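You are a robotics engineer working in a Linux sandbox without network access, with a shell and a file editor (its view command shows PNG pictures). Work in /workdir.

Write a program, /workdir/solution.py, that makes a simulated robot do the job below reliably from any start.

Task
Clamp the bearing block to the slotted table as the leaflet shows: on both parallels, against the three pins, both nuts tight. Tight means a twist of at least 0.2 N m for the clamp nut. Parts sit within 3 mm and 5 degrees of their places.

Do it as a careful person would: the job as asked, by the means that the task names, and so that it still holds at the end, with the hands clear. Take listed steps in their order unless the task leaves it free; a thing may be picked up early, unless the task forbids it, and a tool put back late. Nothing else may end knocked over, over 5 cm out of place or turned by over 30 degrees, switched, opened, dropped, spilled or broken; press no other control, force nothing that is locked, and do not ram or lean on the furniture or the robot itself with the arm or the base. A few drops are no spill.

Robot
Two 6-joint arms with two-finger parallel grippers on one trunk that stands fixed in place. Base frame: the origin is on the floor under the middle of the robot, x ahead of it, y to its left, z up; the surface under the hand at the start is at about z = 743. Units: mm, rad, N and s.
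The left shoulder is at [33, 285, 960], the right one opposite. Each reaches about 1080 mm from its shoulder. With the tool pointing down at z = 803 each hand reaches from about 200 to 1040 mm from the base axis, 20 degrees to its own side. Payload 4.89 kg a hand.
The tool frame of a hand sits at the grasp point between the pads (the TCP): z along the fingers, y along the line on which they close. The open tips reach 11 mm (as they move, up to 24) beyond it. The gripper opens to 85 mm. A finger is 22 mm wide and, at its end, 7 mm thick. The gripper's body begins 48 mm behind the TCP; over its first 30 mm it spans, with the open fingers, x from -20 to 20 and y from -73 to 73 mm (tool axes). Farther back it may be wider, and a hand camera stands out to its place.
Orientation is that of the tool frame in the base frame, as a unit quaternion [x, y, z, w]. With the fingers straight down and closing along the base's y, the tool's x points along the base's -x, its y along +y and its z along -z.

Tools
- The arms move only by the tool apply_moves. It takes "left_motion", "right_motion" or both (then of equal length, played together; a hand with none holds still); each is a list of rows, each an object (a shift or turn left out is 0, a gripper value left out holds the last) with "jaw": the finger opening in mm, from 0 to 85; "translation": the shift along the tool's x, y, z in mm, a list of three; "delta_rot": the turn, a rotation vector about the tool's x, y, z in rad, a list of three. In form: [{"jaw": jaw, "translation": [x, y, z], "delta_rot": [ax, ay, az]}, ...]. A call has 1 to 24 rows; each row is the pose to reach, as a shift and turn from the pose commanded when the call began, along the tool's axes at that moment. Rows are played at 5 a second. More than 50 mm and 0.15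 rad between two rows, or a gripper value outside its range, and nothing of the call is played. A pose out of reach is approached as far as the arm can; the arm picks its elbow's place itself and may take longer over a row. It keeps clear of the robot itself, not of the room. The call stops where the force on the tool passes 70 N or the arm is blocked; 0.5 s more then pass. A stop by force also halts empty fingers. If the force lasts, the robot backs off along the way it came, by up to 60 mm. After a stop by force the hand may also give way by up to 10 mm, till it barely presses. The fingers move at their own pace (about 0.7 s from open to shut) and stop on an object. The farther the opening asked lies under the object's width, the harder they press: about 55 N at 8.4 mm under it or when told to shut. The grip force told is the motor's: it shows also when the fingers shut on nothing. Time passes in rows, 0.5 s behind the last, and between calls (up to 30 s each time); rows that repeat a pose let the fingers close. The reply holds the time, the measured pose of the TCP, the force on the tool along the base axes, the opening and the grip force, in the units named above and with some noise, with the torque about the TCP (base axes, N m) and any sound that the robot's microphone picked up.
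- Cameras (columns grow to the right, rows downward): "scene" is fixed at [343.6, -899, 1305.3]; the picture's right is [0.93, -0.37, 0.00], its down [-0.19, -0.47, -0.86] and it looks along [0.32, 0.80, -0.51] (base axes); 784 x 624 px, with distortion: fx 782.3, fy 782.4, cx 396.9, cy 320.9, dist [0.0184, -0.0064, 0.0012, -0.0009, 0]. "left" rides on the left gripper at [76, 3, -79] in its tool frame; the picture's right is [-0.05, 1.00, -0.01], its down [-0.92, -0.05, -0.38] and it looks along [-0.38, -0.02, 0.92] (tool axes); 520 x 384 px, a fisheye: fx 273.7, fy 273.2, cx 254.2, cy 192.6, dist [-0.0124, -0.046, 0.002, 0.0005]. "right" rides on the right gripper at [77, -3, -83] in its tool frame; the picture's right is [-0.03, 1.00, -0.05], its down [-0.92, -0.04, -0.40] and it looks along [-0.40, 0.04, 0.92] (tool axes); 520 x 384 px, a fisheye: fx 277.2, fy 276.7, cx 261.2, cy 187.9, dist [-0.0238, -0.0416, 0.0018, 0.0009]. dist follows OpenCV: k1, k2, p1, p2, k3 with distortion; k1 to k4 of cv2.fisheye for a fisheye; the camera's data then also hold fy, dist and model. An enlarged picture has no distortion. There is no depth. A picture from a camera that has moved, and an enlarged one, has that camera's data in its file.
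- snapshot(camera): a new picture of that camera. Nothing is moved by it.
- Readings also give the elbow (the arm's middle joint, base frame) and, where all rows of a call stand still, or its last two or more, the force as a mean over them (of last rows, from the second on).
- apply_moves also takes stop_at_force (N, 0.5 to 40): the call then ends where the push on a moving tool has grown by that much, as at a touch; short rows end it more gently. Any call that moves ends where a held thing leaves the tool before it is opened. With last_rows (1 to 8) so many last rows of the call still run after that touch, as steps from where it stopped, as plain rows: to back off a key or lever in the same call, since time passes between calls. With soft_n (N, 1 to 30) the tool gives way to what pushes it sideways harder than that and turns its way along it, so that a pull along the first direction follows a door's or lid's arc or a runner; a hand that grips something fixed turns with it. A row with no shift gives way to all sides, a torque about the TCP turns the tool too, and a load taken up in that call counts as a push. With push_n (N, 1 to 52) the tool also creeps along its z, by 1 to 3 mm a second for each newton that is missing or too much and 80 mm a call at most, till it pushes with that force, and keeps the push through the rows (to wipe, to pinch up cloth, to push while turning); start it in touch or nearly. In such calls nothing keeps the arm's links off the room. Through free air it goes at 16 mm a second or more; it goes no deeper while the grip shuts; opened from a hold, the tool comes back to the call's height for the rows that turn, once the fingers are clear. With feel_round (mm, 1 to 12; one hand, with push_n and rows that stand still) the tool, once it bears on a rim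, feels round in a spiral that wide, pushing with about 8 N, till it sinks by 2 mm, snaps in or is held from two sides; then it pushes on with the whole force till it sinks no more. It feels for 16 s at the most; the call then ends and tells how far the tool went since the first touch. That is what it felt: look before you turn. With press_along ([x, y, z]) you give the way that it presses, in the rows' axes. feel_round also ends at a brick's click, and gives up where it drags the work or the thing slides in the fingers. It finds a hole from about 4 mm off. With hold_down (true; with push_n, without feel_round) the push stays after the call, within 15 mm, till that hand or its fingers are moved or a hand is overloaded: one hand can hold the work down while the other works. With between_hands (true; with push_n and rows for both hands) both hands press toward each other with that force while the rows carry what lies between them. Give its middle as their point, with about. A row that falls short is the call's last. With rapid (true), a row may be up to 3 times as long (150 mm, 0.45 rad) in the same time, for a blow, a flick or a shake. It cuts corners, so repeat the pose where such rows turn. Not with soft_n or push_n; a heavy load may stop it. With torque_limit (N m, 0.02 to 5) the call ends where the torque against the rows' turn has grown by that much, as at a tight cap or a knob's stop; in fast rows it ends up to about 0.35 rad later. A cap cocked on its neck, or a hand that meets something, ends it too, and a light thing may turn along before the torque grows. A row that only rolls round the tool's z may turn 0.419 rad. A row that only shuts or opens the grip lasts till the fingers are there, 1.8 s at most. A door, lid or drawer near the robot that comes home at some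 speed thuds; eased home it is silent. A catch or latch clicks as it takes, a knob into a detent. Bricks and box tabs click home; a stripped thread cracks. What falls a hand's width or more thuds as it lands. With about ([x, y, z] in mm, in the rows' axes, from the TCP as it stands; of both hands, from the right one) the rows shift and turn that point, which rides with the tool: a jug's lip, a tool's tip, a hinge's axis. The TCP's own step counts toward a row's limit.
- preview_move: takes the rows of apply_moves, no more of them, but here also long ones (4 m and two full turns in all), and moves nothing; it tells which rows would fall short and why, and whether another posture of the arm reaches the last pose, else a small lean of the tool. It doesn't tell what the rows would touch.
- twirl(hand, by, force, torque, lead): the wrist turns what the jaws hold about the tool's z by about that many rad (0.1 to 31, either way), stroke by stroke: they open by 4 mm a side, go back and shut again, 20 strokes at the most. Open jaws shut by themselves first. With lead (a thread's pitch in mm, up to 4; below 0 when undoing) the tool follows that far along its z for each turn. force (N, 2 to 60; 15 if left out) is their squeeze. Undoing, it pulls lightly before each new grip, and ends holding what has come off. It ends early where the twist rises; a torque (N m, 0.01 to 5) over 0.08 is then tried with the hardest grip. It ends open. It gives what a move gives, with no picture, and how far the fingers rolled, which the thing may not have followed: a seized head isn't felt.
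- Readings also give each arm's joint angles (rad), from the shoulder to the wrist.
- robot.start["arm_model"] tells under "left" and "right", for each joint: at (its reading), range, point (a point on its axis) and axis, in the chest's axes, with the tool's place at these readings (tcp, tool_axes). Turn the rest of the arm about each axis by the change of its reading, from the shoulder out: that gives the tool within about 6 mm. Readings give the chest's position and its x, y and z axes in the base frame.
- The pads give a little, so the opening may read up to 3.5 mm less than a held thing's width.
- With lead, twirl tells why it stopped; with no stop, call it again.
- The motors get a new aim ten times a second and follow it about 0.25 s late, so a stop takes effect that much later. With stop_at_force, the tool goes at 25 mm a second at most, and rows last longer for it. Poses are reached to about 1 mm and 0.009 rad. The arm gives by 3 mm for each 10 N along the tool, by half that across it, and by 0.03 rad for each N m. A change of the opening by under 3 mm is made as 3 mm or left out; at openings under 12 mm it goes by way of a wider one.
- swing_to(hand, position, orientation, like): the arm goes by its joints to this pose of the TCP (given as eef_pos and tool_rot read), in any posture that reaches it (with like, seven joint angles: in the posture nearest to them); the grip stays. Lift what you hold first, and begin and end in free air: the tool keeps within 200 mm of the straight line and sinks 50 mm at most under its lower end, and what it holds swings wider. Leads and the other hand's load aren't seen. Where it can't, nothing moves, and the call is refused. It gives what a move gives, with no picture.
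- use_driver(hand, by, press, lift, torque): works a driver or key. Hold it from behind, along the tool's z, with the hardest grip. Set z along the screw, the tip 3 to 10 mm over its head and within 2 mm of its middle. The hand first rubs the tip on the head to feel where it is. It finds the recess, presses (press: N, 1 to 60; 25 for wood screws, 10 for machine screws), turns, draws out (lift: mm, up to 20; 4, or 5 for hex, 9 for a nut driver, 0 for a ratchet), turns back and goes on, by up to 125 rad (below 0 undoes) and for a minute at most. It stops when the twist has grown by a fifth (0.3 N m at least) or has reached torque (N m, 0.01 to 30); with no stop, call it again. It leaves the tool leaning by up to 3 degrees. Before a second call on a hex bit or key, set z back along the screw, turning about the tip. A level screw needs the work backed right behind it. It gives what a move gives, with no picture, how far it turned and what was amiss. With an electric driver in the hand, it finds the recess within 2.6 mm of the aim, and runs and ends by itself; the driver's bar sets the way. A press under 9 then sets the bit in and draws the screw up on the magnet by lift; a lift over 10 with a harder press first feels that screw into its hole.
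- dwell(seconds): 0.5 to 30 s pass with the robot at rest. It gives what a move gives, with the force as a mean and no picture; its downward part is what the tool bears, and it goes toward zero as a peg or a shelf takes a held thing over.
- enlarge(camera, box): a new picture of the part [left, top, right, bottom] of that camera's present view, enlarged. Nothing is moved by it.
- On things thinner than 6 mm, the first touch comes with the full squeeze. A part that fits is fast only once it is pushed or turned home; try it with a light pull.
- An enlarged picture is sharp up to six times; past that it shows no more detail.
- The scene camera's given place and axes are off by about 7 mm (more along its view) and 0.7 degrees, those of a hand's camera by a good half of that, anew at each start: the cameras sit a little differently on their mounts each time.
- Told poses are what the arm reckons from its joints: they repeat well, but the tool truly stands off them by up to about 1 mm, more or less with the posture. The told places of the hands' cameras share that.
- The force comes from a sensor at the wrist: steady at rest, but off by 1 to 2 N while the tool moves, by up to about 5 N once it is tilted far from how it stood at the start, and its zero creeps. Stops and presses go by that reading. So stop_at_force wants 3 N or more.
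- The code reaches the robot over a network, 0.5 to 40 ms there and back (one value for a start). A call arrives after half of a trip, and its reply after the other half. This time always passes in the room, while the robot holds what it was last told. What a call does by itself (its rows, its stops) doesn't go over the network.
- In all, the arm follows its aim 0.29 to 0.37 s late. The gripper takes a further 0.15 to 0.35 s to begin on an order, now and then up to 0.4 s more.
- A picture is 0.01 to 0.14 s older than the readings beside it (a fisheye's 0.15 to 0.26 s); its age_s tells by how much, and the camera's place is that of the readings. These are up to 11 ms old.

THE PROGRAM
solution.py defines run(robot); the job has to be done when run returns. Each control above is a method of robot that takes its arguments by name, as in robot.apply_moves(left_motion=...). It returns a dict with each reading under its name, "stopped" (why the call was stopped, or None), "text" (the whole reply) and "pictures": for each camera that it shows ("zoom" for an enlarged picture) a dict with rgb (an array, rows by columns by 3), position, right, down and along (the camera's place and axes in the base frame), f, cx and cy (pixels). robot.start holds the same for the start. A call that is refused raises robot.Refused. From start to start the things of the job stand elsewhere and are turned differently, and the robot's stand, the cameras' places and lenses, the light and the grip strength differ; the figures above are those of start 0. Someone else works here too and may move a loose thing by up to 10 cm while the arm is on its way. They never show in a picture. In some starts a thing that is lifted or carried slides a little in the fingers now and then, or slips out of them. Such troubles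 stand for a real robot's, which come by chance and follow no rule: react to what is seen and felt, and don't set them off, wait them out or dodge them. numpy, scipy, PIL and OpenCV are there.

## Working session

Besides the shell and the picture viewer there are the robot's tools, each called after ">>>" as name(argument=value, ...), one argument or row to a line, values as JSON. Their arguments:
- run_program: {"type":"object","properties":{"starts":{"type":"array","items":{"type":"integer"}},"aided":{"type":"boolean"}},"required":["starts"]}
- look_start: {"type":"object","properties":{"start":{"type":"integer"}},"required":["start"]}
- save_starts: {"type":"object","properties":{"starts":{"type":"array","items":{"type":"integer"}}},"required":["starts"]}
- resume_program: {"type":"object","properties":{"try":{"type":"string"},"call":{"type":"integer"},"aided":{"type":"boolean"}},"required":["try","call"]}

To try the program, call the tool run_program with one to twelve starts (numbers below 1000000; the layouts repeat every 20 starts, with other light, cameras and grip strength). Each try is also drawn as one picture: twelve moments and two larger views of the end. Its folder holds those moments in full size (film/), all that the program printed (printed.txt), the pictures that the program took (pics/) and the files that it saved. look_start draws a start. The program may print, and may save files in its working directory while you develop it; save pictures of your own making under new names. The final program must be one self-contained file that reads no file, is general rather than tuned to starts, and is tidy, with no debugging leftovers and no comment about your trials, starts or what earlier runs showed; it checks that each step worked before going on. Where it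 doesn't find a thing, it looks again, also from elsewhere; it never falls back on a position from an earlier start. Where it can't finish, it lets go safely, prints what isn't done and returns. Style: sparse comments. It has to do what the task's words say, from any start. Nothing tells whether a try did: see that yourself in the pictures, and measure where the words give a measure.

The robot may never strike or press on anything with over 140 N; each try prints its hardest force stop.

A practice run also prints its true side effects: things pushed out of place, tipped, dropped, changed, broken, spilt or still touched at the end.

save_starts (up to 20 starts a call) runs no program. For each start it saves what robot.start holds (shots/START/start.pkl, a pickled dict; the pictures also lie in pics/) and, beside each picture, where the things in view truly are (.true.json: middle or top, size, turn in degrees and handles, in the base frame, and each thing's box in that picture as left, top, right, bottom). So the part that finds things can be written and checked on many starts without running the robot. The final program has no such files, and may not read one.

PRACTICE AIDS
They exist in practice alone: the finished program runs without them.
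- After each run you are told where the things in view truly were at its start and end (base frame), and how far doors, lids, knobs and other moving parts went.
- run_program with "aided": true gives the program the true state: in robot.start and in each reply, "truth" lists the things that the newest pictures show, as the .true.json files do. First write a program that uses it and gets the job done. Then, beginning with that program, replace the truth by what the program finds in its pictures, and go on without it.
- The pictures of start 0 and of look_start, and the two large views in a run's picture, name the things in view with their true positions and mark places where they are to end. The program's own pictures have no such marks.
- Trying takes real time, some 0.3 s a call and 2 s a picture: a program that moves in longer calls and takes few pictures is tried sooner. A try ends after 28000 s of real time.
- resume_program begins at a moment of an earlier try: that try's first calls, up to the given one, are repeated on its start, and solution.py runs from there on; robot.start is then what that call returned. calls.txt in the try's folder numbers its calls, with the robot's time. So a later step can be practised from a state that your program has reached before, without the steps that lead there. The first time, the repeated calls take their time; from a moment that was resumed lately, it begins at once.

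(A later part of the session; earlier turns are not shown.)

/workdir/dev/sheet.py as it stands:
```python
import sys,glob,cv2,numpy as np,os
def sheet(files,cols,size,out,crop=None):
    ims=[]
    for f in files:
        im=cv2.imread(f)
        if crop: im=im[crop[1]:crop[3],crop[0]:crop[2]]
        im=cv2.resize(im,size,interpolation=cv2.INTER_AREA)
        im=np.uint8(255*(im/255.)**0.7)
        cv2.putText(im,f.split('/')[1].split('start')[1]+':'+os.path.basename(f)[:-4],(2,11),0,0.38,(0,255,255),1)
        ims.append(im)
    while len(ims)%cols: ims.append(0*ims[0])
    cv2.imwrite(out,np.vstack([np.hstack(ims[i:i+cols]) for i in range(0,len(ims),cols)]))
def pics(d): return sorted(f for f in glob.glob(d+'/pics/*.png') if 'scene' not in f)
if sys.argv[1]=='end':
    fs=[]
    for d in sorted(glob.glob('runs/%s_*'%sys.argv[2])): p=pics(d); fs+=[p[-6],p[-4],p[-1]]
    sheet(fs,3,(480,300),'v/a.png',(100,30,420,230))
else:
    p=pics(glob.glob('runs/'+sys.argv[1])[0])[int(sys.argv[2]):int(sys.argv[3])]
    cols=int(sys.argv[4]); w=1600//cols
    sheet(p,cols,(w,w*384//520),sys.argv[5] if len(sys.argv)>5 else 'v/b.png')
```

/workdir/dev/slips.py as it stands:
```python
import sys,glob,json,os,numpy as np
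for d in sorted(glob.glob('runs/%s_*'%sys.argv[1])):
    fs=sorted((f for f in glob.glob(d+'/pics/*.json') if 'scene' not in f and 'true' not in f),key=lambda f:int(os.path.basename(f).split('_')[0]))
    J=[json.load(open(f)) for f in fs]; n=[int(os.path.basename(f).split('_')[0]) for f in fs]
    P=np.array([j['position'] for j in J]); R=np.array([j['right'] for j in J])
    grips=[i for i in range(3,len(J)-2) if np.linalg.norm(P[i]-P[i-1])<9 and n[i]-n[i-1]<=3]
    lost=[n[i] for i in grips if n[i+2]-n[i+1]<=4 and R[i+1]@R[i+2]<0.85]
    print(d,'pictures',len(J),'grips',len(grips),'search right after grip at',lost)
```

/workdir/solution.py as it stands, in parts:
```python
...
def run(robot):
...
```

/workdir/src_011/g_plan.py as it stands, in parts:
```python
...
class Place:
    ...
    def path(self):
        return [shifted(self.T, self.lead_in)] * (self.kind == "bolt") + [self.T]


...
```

View /workdir/v/b.png

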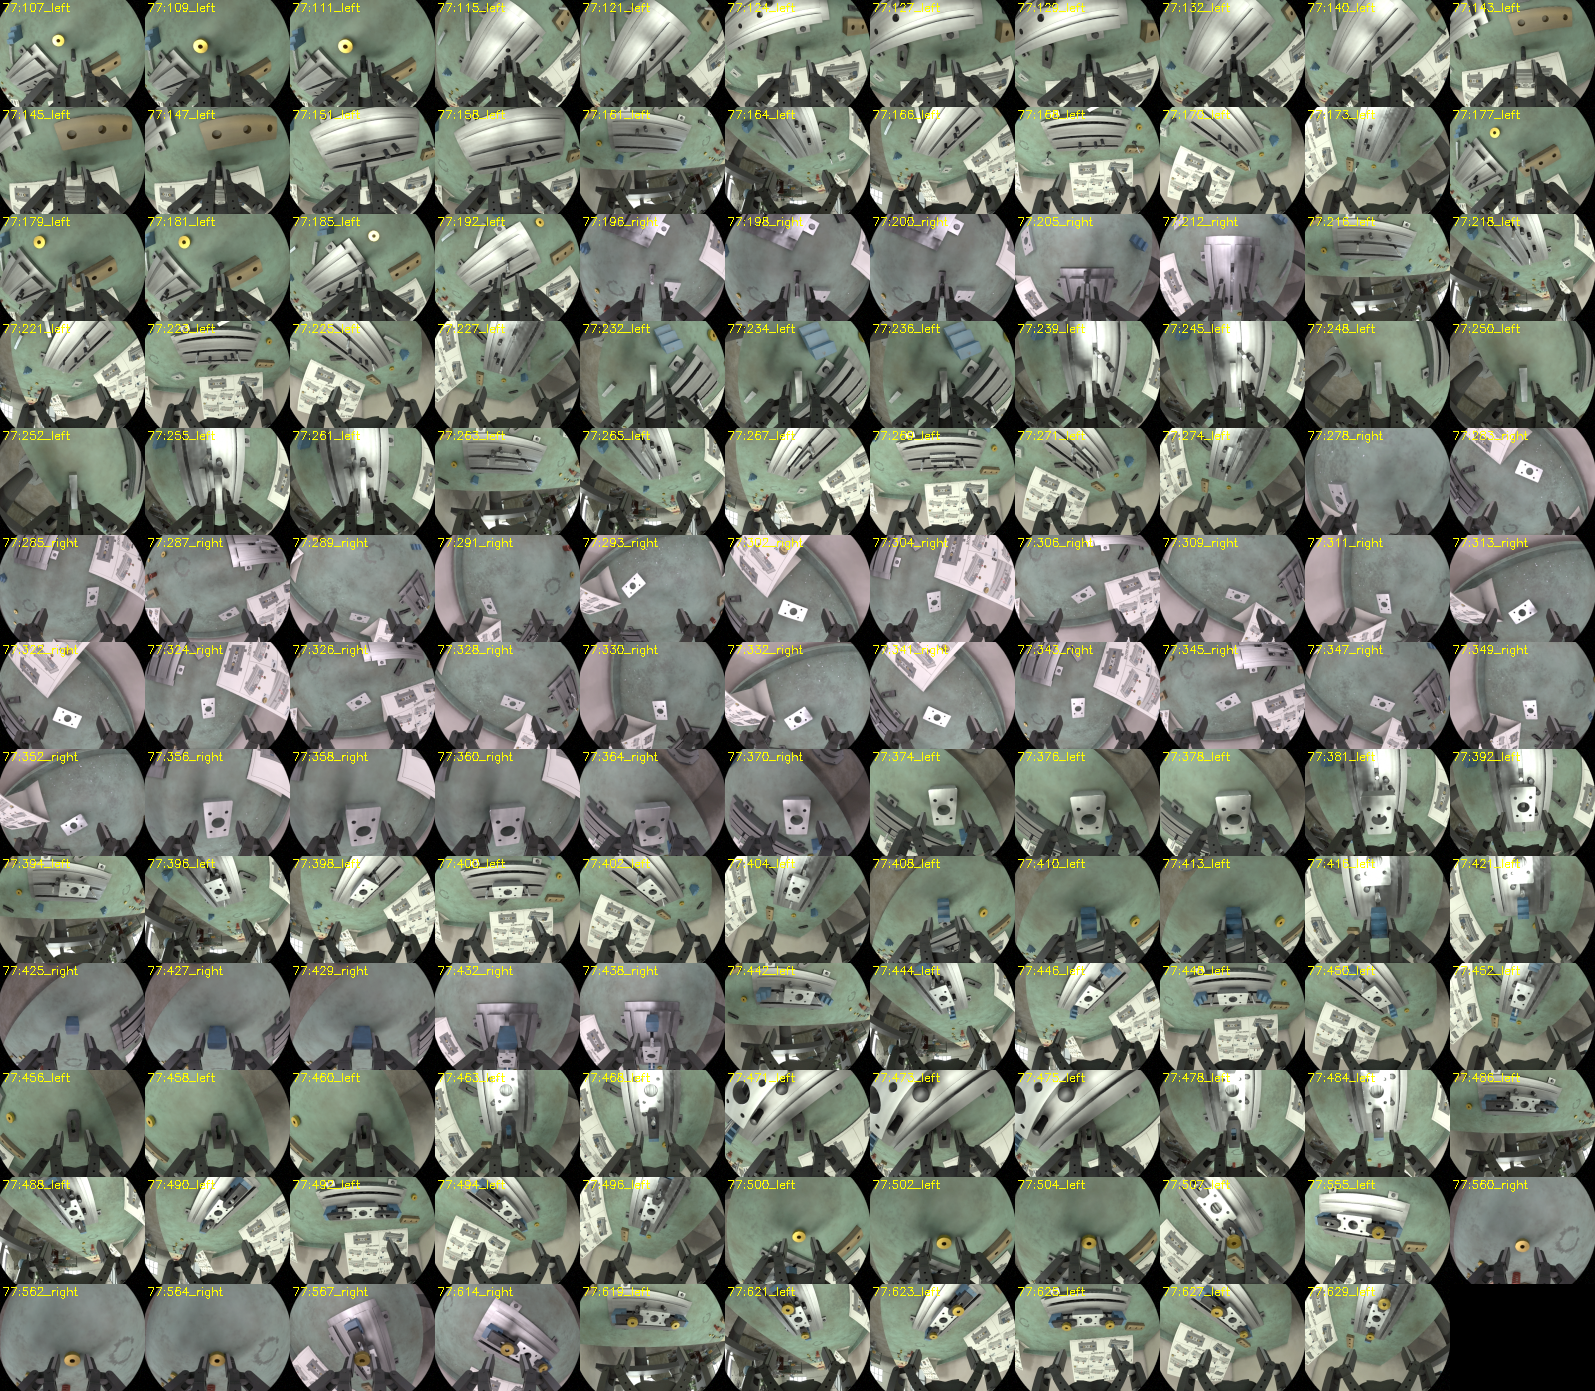

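>>> run_program(
  starts=[83,84,85,86],
)

```text
start 83: the program ran to its end; ended at 999 s after 518 calls; force stops 0; side effects: none; picture: runs/026_start83/film.png
truly, at the start (base frame, mm): bearing block middle [794.0, -234.0, 741.0], turned 18.0 degrees; stop pin middle [636.0, 373.0, 751.0], turned -134.0 degrees; stop pin middle [648.0, 302.0, 751.0], turned -103.0 degrees; stop pin middle [693.0, 261.0, 751.0], turned 79.0 degrees; tee bolt middle [566.0, 264.0, 764.0], turned -106.0 degrees; ground parallel middle [827.0, 242.0, 738.0], turned -99.0 degrees; stepped packer middle [837.0, 333.0, 752.0], turned 19.0 degrees; slotted strap middle [544.0, 120.0, 737.0], turned 84.0 degrees; tee bolt middle [757.0, -182.0, 764.0], turned -95.0 degrees; ground parallel middle [588.0, 5.0, 738.0], turned 63.0 degrees; stepped packer middle [572.0, -78.0, 752.0], turned -109.0 degrees; slotted strap middle [618.0, -219.0, 737.0], turned 31.0 degrees; clamp nut middle [634.0, 433.0, 738.0], turned 18.0 degrees; clamp nut middle [723.0, -208.0, 738.0], turned 178.0 degrees; dowel block middle [744.0, 313.0, 742.0], turned -48.0 degrees; die spring middle [715.0, -409.0, 757.0], turned -109.0 degrees
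truly, at the end (base frame, mm): bearing block middle [688.0, 78.0, 781.0], turned 96.0 degrees; stop pin middle [720.0, 54.0, 764.0], turned -133.0 degrees; stop pin middle [715.0, 107.0, 764.0], turned -127.0 degrees; ground parallel middle [704.0, 79.0, 764.0], turned 96.0 degrees; stepped packer middle [678.0, 176.0, 779.0], turned 96.0 degrees; slotted strap middle [681.0, 146.0, 796.0], turned 97.0 degrees; tee bolt middle [695.0, 16.0, 777.0], turned -87.0 degrees; ground parallel middle [673.0, 75.0, 764.0], turned 96.0 degrees; stepped packer middle [700.0, -23.0, 779.0], turned -84.0 degrees; slotted strap middle [696.0, 6.0, 796.0], turned -85.0 degrees; clamp nut middle [682.0, 137.0, 808.0], turned 117.0 degrees; clamp nut middle [695.0, 16.0, 808.0], turned 9.0 degrees

start 84: the program ran to its end; ended at 983 s after 498 calls; force stops 0; side effects: none; picture: runs/026_start84/film.png
truly, at the start (base frame, mm): bearing block middle [761.0, -455.0, 753.0], turned -171.0 degrees; stop pin middle [791.0, 91.0, 764.0], turned -115.0 degrees; stop pin middle [736.0, 156.0, 771.0], turned -108.0 degrees; stop pin middle [906.0, 113.0, 764.0], turned 146.0 degrees; tee bolt middle [660.0, 113.0, 776.0], turned -92.0 degrees; ground parallel middle [505.0, -17.0, 750.0], turned 148.0 degrees; stepped packer middle [614.0, 164.0, 765.0], turned 175.0 degrees; slotted strap middle [510.0, 70.0, 749.0], turned -155.0 degrees; tee bolt middle [595.0, -382.0, 776.0], turned -118.0 degrees; ground parallel middle [475.0, -184.0, 750.0], turned -105.0 degrees; stepped packer middle [417.0, -339.0, 765.0], turned 92.0 degrees; slotted strap middle [490.0, -338.0, 749.0], turned 110.0 degrees; clamp nut middle [777.0, 253.0, 750.0], turned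 122.0 degrees; clamp nut middle [719.0, -352.0, 750.0], turned -95.0 degrees; dowel block middle [736.0, 156.0, 754.0], turned -108.0 degrees; leaflet middle [937.0, -144.0, 876.0], turned -86.0 degrees
truly, at the end (base frame, mm): bearing block middle [646.0, -89.0, 793.0], turned -94.0 degrees; stop pin middle [673.0, -118.0, 776.0], turned 166.0 degrees; tee bolt middle [650.0, -28.0, 789.0], turned -97.0 degrees; ground parallel middle [660.0, -90.0, 777.0], turned 86.0 degrees; stepped packer middle [653.0, 11.0, 791.0], turned 86.0 degrees; slotted strap middle [650.0, -20.0, 808.0], turned 86.0 degrees; tee bolt middle [641.0, -150.0, 790.0], turned -95.0 degrees; ground parallel middle [631.0, -89.0, 777.0], turned -94.0 degrees; stepped packer middle [638.0, -189.0, 791.0], turned -94.0 degrees; slotted strap middle [641.0, -157.0, 808.0], turned -94.0 degrees; clamp nut middle [650.0, -28.0, 821.0], turned 52.0 degrees; clamp nut middle [641.0, -149.0, 821.0], turned 149.0 degrees

start 85: the program ran to its end; ended at 1037 s after 523 calls; force stops 0; side effects: none; picture: runs/026_start85/film.png
truly, at the start (base frame, mm): bearing block middle [815.0, -241.0, 751.0], turned 93.0 degrees; stop pin middle [909.0, 339.0, 762.0], turned 137.0 degrees; stop pin middle [918.0, 179.0, 762.0], turned 8.0 degrees; stop pin middle [763.0, 220.0, 762.0], turned -103.0 degrees; tee bolt middle [744.0, 270.0, 775.0], turned -56.0 degrees; ground parallel middle [627.0, 22.0, 748.0], turned 100.0 degrees; stepped packer middle [672.0, 277.0, 763.0], turned -59.0 degrees; slotted strap middle [730.0, 471.0, 747.0], turned 169.0 degrees; tee bolt middle [699.0, -216.0, 775.0], turned -49.0 degrees; ground parallel middle [582.0, -93.0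, 748.0], turned -18.0 degrees; stepped packer middle [546.0, -182.0, 763.0], turned -160.0 degrees; slotted strap middle [563.0, 42.0, 747.0], turned -71.0 degrees; clamp nut middle [710.0, 379.0, 748.0], turned 170.0 degrees; clamp nut middle [681.0, -269.0, 748.0], turned -175.0 degrees; dowel block middle [835.0, 345.0, 752.0], turned -129.0 degrees
truly, at the end (base frame, mm): bearing block middle [751.0, 25.0, 792.0], turned 89.0 degrees; stop pin middle [781.0, -3.0, 775.0], turned 136.0 degrees; stop pin middle [781.0, 52.0, 775.0], turned -11.0 degrees; ground parallel middle [735.0, 25.0, 776.0], turned 89.0 degrees; stepped packer middle [752.0, 127.0, 790.0], turned 89.0 degrees; slotted strap middle [749.0, -46.0, 808.0], turned -91.0 degrees; tee bolt middle [749.0, -37.0, 788.0], turned 86.0 degrees; ground parallel middle [766.0, 25.0, 776.0], turned -91.0 degrees; stepped packer middle [749.0, -78.0, 790.0], turned -90.0 degrees; slotted strap middle [751.0, 94.0, 808.0], turned 89.0 degrees; clamp nut middle [751.0, 87.0, 820.0], turned 93.0 degrees; clamp nut middle [749.0, -37.0, 820.0], turned 73.0 degrees

start 86: the program ran to its end; ended at 1021 s after 521 calls; force stops 0; side effects: none; picture: runs/026_start86/film.png
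truly, at the start (base frame, mm): bearing block middle [615.0, -306.0, 751.0], turned -25.0 degrees; stop pin middle [812.0, 226.0, 762.0], turned 109.0 degrees; stop pin middle [743.0, 160.0, 762.0], turned -14.0 degrees; stop pin middle [808.0, 109.0, 762.0], turned -143.0 degrees; tee bolt middle [634.0, 254.0, 776.0], turned -116.0 degrees; ground parallel middle [423.0, 110.0, 748.0], turned -111.0 degrees; stepped packer middle [500.0, 145.0, 763.0], turned -122.0 degrees; slotted strap middle [452.0, 420.0, 747.0], turned -97.0 degrees; tee bolt middle [491.0, -237.0, 776.0], turned -104.0 degrees; ground parallel middle [392.0, 9.0, 748.0], turned 53.0 degrees; stepped packer middle [730.0, -152.0, 763.0], turned 93.0 degrees; slotted strap middle [461.0, -23.0, 747.0], turned 83.0 degrees; clamp nut middle [562.0, 290.0, 748.0], turned -129.0 degrees; clamp nut middle [376.0, -353.0, 748.0], turned 24.0 degrees; dowel block middle [710.0, 292.0, 752.0], turned -109.0 degrees; leaflet middle [919.0, -60.0, 874.0], turned -100.0 degrees
truly, at the end (base frame, mm): bearing block middle [600.0, 25.0, 793.0], turned 81.0 degrees; stop pin middle [627.0, -8.0, 776.0], turned 84.0 degrees; stop pin middle [635.0, 48.0, 776.0], turned -166.0 degrees; ground parallel middle [616.0, 21.0, 776.0], turned -99.0 degrees; stepped packer middle [615.0, 129.0, 791.0], turned 81.0 degrees; slotted strap middle [588.0, -47.0, 809.0], turned -98.0 degrees; tee bolt middle [590.0, -39.0, 789.0], turned -102.0 degrees; ground parallel middle [584.0, 28.0, 776.0], turned 81.0 degrees; stepped packer middle [583.0, -79.0, 791.0], turned -99.0 degrees; slotted strap middle [610.0, 96.0, 809.0], turned 81.0 degrees; clamp nut middle [609.0, 89.0, 822.0], turned -45.0 degrees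; clamp nut middle [590.0, -39.0, 822.0], turned -75.0 degrees; die spring middle [489.0, -460.0, 765.0], turned -66.0 degrees; stripper nut middle [395.0, -511.0, 748.0], turned 22.0 degrees; stripper nut middle [403.0, -571.0, 748.0], turned 104.0 degrees; stripper plate middle [486.0, -569.0, 762.0], turned -51.0 degrees
```

>>> run_program(
  starts=[87,88,96,98],
)

```text
start 87: the program ran to its end; ended at 1046 s after 530 calls; force stops 0; side effects: none; picture: runs/027_start87/film.png
truly, at the start (base frame, mm): bearing block middle [931.0, -107.0, 745.0], turned 87.0 degrees; stop pin middle [749.0, 616.0, 757.0], turned -5.0 degrees; stop pin middle [882.0, 457.0, 757.0], turned 127.0 degrees; stop pin middle [769.0, 400.0, 757.0], turned 116.0 degrees; tee bolt middle [674.0, 472.0, 771.0], turned -72.0 degrees; ground parallel middle [611.0, 269.0, 742.0], turned -126.0 degrees; stepped packer middle [885.0, 522.0, 758.0], turned -84.0 degrees; slotted strap middle [631.0, 124.0, 741.0], turned -90.0 degrees; tee bolt middle [707.0, 14.0, 771.0], turned -79.0 degrees; ground parallel middle [549.0, 388.0, 742.0], turned 75.0 degrees; stepped packer middle [832.0, -188.0, 758.0], turned -149.0 degrees; slotted strap middle [917.0, 1.0, 741.0], turned -162.0 degrees; clamp nut middle [657.0, 552.0, 742.0], turned -27.0 degrees; clamp nut middle [997.0, -129.0, 742.0], turned -110.0 degrees; dowel block middle [806.0, 460.0, 746.0], turned -66.0 degrees
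truly, at the end (base frame, mm): bearing block middle [778.0, 206.0, 790.0], turned 103.0 degrees; stop pin middle [803.0, 242.0, 771.0], turned -45.0 degrees; stop pin middle [816.0, 185.0, 771.0], turned 104.0 degrees; tee bolt middle [762.0, 272.0, 785.0], turned -81.0 degrees; ground parallel middle [760.0, 202.0, 772.0], turned 103.0 degrees; stepped packer middle [753.0, 315.0, 788.0], turned 103.0 degrees; slotted strap middle [793.0, 132.0, 807.0], turned -78.0 degrees; tee bolt middle [792.0, 139.0, 785.0], turned -81.0 degrees; ground parallel middle [793.0, 210.0, 772.0], turned -77.0 degrees; stepped packer middle [802.0, 97.0, 788.0], turned -77.0 degrees; slotted strap middle [760.0, 280.0, 807.0], turned 102.0 degrees; clamp nut middle [762.0, 272.0, 820.0], turned 171.0 degrees; clamp nut middle [792.0, 139.0, 820.0], turned -172.0 degrees

start 88: the program ran to its end; ended at 1234 s after 606 calls; force stops 0; side effects: none; picture: runs/027_start88/film.png
truly, at the start (base frame, mm): bearing block middle [904.0, -217.0, 748.0], turned -85.0 degrees; stop pin middle [655.0, 182.0, 758.0], turned 142.0 degrees; stop pin middle [730.0, 146.0, 758.0], turned 70.0 degrees; stop pin middle [918.0, 113.0, 758.0], turned -87.0 degrees; tee bolt middle [747.0, 222.0, 771.0], turned -90.0 degrees; ground parallel middle [599.0, 50.0, 745.0], turned 170.0 degrees; stepped packer middle [729.0, 418.0, 759.0], turned -110.0 degrees; slotted strap middle [634.0, 117.0, 744.0], turned -26.0 degrees; tee bolt middle [690.0, -255.0, 771.0], turned -65.0 degrees; ground parallel middle [1034.0, -257.0, 745.0], turned -52.0 degrees; stepped packer middle [688.0, -362.0, 759.0], turned 99.0 degrees; slotted strap middle [618.0, -204.0, 744.0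], turned 172.0 degrees; clamp nut middle [630.0, 246.0, 745.0], turned 148.0 degrees; clamp nut middle [661.0, -467.0, 745.0], turned 132.0 degrees; dowel block middle [903.0, 226.0, 749.0], turned -63.0 degrees
truly, at the end (base frame, mm): bearing block middle [778.0, -50.0, 788.0], turned 91.0 degrees; stop pin middle [794.0, 0.0, 771.0], turned 142.0 degrees; stop pin middle [808.0, -76.0, 771.0], turned -133.0 degrees; stop pin middle [807.0, -22.0, 771.0], turned -112.0 degrees; tee bolt middle [775.0, 11.0, 784.0], turned -89.0 degrees; ground parallel middle [761.0, -51.0, 772.0], turned 91.0 degrees; stepped packer middle [774.0, 51.0, 786.0], turned 92.0 degrees; slotted strap middle [775.0, 18.0, 804.0], turned 92.0 degrees; tee bolt middle [779.0, -112.0, 784.0], turned 88.0 degrees; stepped packer middle [780.0, -151.0, 786.0], turned -88.0 degrees; slotted strap middle [779.0, -119.0, 804.0], turned -88.0 degrees; clamp nut middle [775.0, 11.0, 816.0], turned -118.0 degrees; clamp nut middle [779.0, -112.0, 816.0], turned -34.0 degrees

start 96: the program ran to its end; ended at 1235 s after 608 calls; force stops 0; side effects: none; picture: runs/027_start96/film.png
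truly, at the start (base frame, mm): bearing block middle [740.0, -285.0, 743.0], turned -100.0 degrees; stop pin middle [653.0, 328.0, 754.0], turned -126.0 degrees; stop pin middle [661.0, 370.0, 754.0], turned 85.0 degrees; stop pin middle [651.0, 247.0, 754.0], turned 117.0 degrees; tee bolt middle [556.0, 233.0, 767.0], turned -78.0 degrees; ground parallel middle [539.0, -204.0, 741.0], turned -105.0 degrees; stepped packer middle [615.0, 386.0, 755.0], turned -11.0 degrees; slotted strap middle [818.0, 196.0, 740.0], turned 0.0 degrees; tee bolt middle [829.0, -164.0, 767.0], turned -52.0 degrees; ground parallel middle [500.0, 121.0, 741.0], turned 94.0 degrees; stepped packer middle [525.0, -61.0, 755.0], turned -71.0 degrees; slotted strap middle [457.0, 230.0, 740.0], turned 81.0 degrees; clamp nut middle [634.0, 460.0, 741.0], turned 51.0 degrees; clamp nut middle [657.0, -245.0, 741.0], turned -162.0 degrees; dowel block middle [792.0, 324.0, 744.0], turned -61.0 degrees
truly, at the end (base frame, mm): bearing block middle [682.0, 88.0, 784.0], turned -83.0 degrees; stop pin middle [709.0, 118.0, 767.0], turned -154.0 degrees; stop pin middle [715.0, 65.0, 767.0], turned 83.0 degrees; ground parallel middle [698.0, 90.0, 767.0], turned -83.0 degrees; stepped packer middle [669.0, 187.0, 782.0], turned 97.0 degrees; slotted strap middle [691.0, 19.0, 799.0], turned -83.0 degrees; tee bolt middle [690.0, 27.0, 780.0], turned 94.0 degrees; ground parallel middle [666.0, 86.0, 767.0], turned 97.0 degrees; stepped packer middle [695.0, -11.0, 782.0], turned -82.0 degrees; slotted strap middle [673.0, 156.0, 799.0], turned 97.0 degrees; clamp nut middle [674.0, 148.0, 811.0], turned 178.0 degrees; clamp nut middle [690.0, 27.0, 811.0], turned 61.0 degrees

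start 98: the program ran to its end; ended at 1147 s after 575 calls; force stops 0; side effects: none; picture: runs/027_start98/film.png
truly, at the start (base frame, mm): bearing block middle [754.0, -540.0, 746.0], turned -116.0 degrees; stop pin middle [1027.0, 83.0, 758.0], turned 130.0 degrees; stop pin middle [947.0, -36.0, 758.0], turned 69.0 degrees; stop pin middle [818.0, 39.0, 758.0], turned -115.0 degrees; tee bolt middle [696.0, 52.0, 772.0], turned -78.0 degrees; ground parallel middle [611.0, -36.0, 743.0], turned -168.0 degrees; stepped packer middle [685.0, 104.0, 759.0], turned 115.0 degrees; slotted strap middle [586.0, 20.0, 742.0], turned -137.0 degrees; tee bolt middle [774.0, -420.0, 772.0], turned -88.0 degrees; ground parallel middle [617.0, -133.0, 743.0], turned 16.0 degrees; stepped packer middle [599.0, -323.0, 759.0], turned 46.0 degrees; slotted strap middle [599.0, -470.0, 742.0], turned -14.0 degrees; clamp nut middle [816.0, 240.0, 743.0], turned 139.0 degrees; clamp nut middle [638.0, -615.0, 743.0], turned -6.0 degrees; dowel block middle [864.0, 82.0, 747.0], turned -59.0 degrees
truly, at the end (base frame, mm): bearing block middle [746.0, -172.0, 790.0], turned -102.0 degrees; stop pin middle [771.0, -208.0, 772.0], turned 106.0 degrees; stop pin middle [783.0, -151.0, 772.0], turned -102.0 degrees; tee bolt middle [759.0, -108.0, 786.0], turned -105.0 degrees; ground parallel middle [762.0, -176.0, 773.0], turned -102.0 degrees; stepped packer middle [768.0, -65.0, 788.0], turned 78.0 degrees; slotted strap middle [729.0, -247.0, 807.0], turned -101.0 degrees; tee bolt middle [731.0, -239.0, 786.0], turned 75.0 degrees; ground parallel middle [729.0, -170.0, 773.0], turned 78.0 degrees; stepped packer middle [722.0, -280.0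, 788.0], turned -102.0 degrees; slotted strap middle [761.0, -99.0, 807.0], turned 77.0 degrees; clamp nut middle [759.0, -108.0, 821.0], turned -18.0 degrees; clamp nut middle [731.0, -239.0, 821.0], turned -174.0 degrees
```

```bash
cd /workdir && cat > v/end026.txt <<'E'
83:B 688 78 781 96;P 720 54 764 0;P 715 107 764 0;G 704 79 764 96;K 678 176 779 96;S 681 146 796 97;T 695 16 777 -87;G 673 75 764 96;K 700 -23 779 -84;S 696 6 796 -85;N 682 137 808 0;N 695 16 808 0
84:B 646 -89 793 -94;P 673 -118 776 0;T 650 -28 789 -97;G 660 -90 777 86;K 653 11 791 86;S 650 -20 808 86;T 641 -150 790 -95;G 631 -89 777 -94;K 638 -189 791 -94;S 641 -157 808 -94;N 650 -28 821 0;N 641 -149 821 0
85:B 751 25 792 89;P 781 -3 775 0;P 781 52 775 0;G 735 25 776 89;K 752 127 790 89;S 749 -46 808 -91;T 749 -37 788 86;G 766 25 776 -91;K 749 -78 790 -90;S 751 94 808 89;N 751 87 820 0;N 749 -37 820 0
86:B 600 25 793 81;P 627 -8 776 0;P 635 48 776 0;G 616 21 776 -99;K 615 129 791 81;S 588 -47 809 -98;T 590 -39 789 -102;G 584 28 776 81;K 583 -79 791 -99;S 610 96 809 81;N 609 89 822 0;N 590 -39 822 0
87:B 778 206 790 103;P 803 242 771 0;P 816 185 771 0;T 762 272 785 -81;G 760 202 772 103;K 753 315 788 103;S 793 132 807 -78;T 792 139 785 -81;G 793 210 772 -77;K 802 97 788 -77;S 760 280 807 102;N 762 272 820 0;N 792 139 820 0
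88:B 778 -50 788 91;P 794 0 771 0;P 808 -76 771 0;P 807 -22 771 0;T 775 11 784 -89;G 761 -51 772 91;K 774 51 786 92;S 775 18 804 92;T 779 -112 784 88;K 780 -151 786 -88;S 779 -119 804 -88;N 775 11 816 0;N 779 -112 816 0
96:B 682 88 784 -83;P 709 118 767 0;P 715 65 767 0;G 698 90 767 -83;K 669 187 782 97;S 691 19 799 -83;T 690 27 780 94;G 666 86 767 97;K 695 -11 782 -82;S 673 156 799 97;N 674 148 811 0;N 690 27 811 0
98:B 746 -172 790 -102;P 771 -208 772 0;P 783 -151 772 0;T 759 -108 786 -105;G 762 -176 773 -102;K 768 -65 788 78;S 729 -247 807 -101;T 731 -239 786 75;G 729 -170 773 78;K 722 -280 788 -102;S 761 -99 807 77;N 759 -108 821 0;N 731 -239 821 0
E
timeout 60 python3 dev/meas.py v/end026.txt; timeout 60 python3 dev/slips.py '02[67]'; echo printed:; cat runs/02[4-7]_*/printed.txt; md5sum solution.py runs/02[4-7]_*/solution.py | cut -c1-32 | sort | uniq -c; sed -i 's/sheet(fs,3,(480,300)/sheet(fs,3,(384,240)/' dev/sheet.py; timeout 60 python3 dev/sheet.py end '02[67]'
timeout 100 python3 - <<'E'
import subprocess,glob,os,cv2,numpy as np
rows=[]
for line in subprocess.run(['python3','dev/slips.py','02[4-7]'],capture_output=True,text=True).stdout.splitlines():
    d=line.split()[0]; p=sorted(f for f in glob.glob(d+'/pics/*.png') if 'scene' not in f)
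    for n in eval(line[line.index('['):]):
        i=[int(os.path.basename(f)[:3]) for f in p].index(n); ims=[]
        for f in (p[i],p[i+1],p[i+3]):
            im=np.uint8(255*(cv2.resize(cv2.imread(f),(300,222),interpolation=cv2.INTER_AREA)/255.)**0.7)
            cv2.putText(im,d[-2:]+':'+os.path.basename(f)[:-4],(2,11),0,0.4,(0,255,255),1); ims.append(im)
        rows.append(np.hstack(ims))
print(len(rows))
if len(rows)%2: rows.append(0*rows[0])
cv2.imwrite('v/b.png',np.vstack([np.hstack(rows[i:i+2]) for i in range(0,len(rows),2)]))
E
```

```text
83 worst shift 2.7 mm (slotted strap), height 0.6, turn 3.2 deg (tee bolt)
84 worst shift 1.3 mm (ground parallel), height 1.1, turn 2.8 deg (tee bolt)
85 worst shift 1.2 mm (slotted strap), height 0.7, turn 3.3 deg (tee bolt)
86 worst shift 1.4 mm (stepped packer), height 1.1, turn 3.4 deg (tee bolt)
87 worst shift 1.2 mm (slotted strap), height 0.8, turn 3.8 deg (tee bolt)
88 worst shift 1.5 mm (slotted strap), height 0.4, turn 3.8 deg (tee bolt)
96 worst shift 1.2 mm (ground parallel), height 0.6, turn 3.2 deg (tee bolt)
98 worst shift 1.1 mm (bearing block), height 0.7, turn 3.0 deg (tee bolt)
runs/026_start83 pictures 148 grips 14 search right after grip at []
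runs/026_start84 pictures 148 grips 14 search right after grip at []
runs/026_start85 pictures 157 grips 15 search right after grip at [386]
runs/026_start86 pictures 153 grips 15 search right after grip at []
runs/027_start87 pictures 162 grips 16 search right after grip at [331]
runs/027_start88 pictures 188 grips 18 search right after grip at [111, 395]
runs/027_start96 pictures 178 grips 18 search right after grip at [252]
runs/027_start98 pictures 174 grips 17 search right after grip at [126]
printed:
     21 49db6960b775793f21cfc2f7ae1e56a5
15
```

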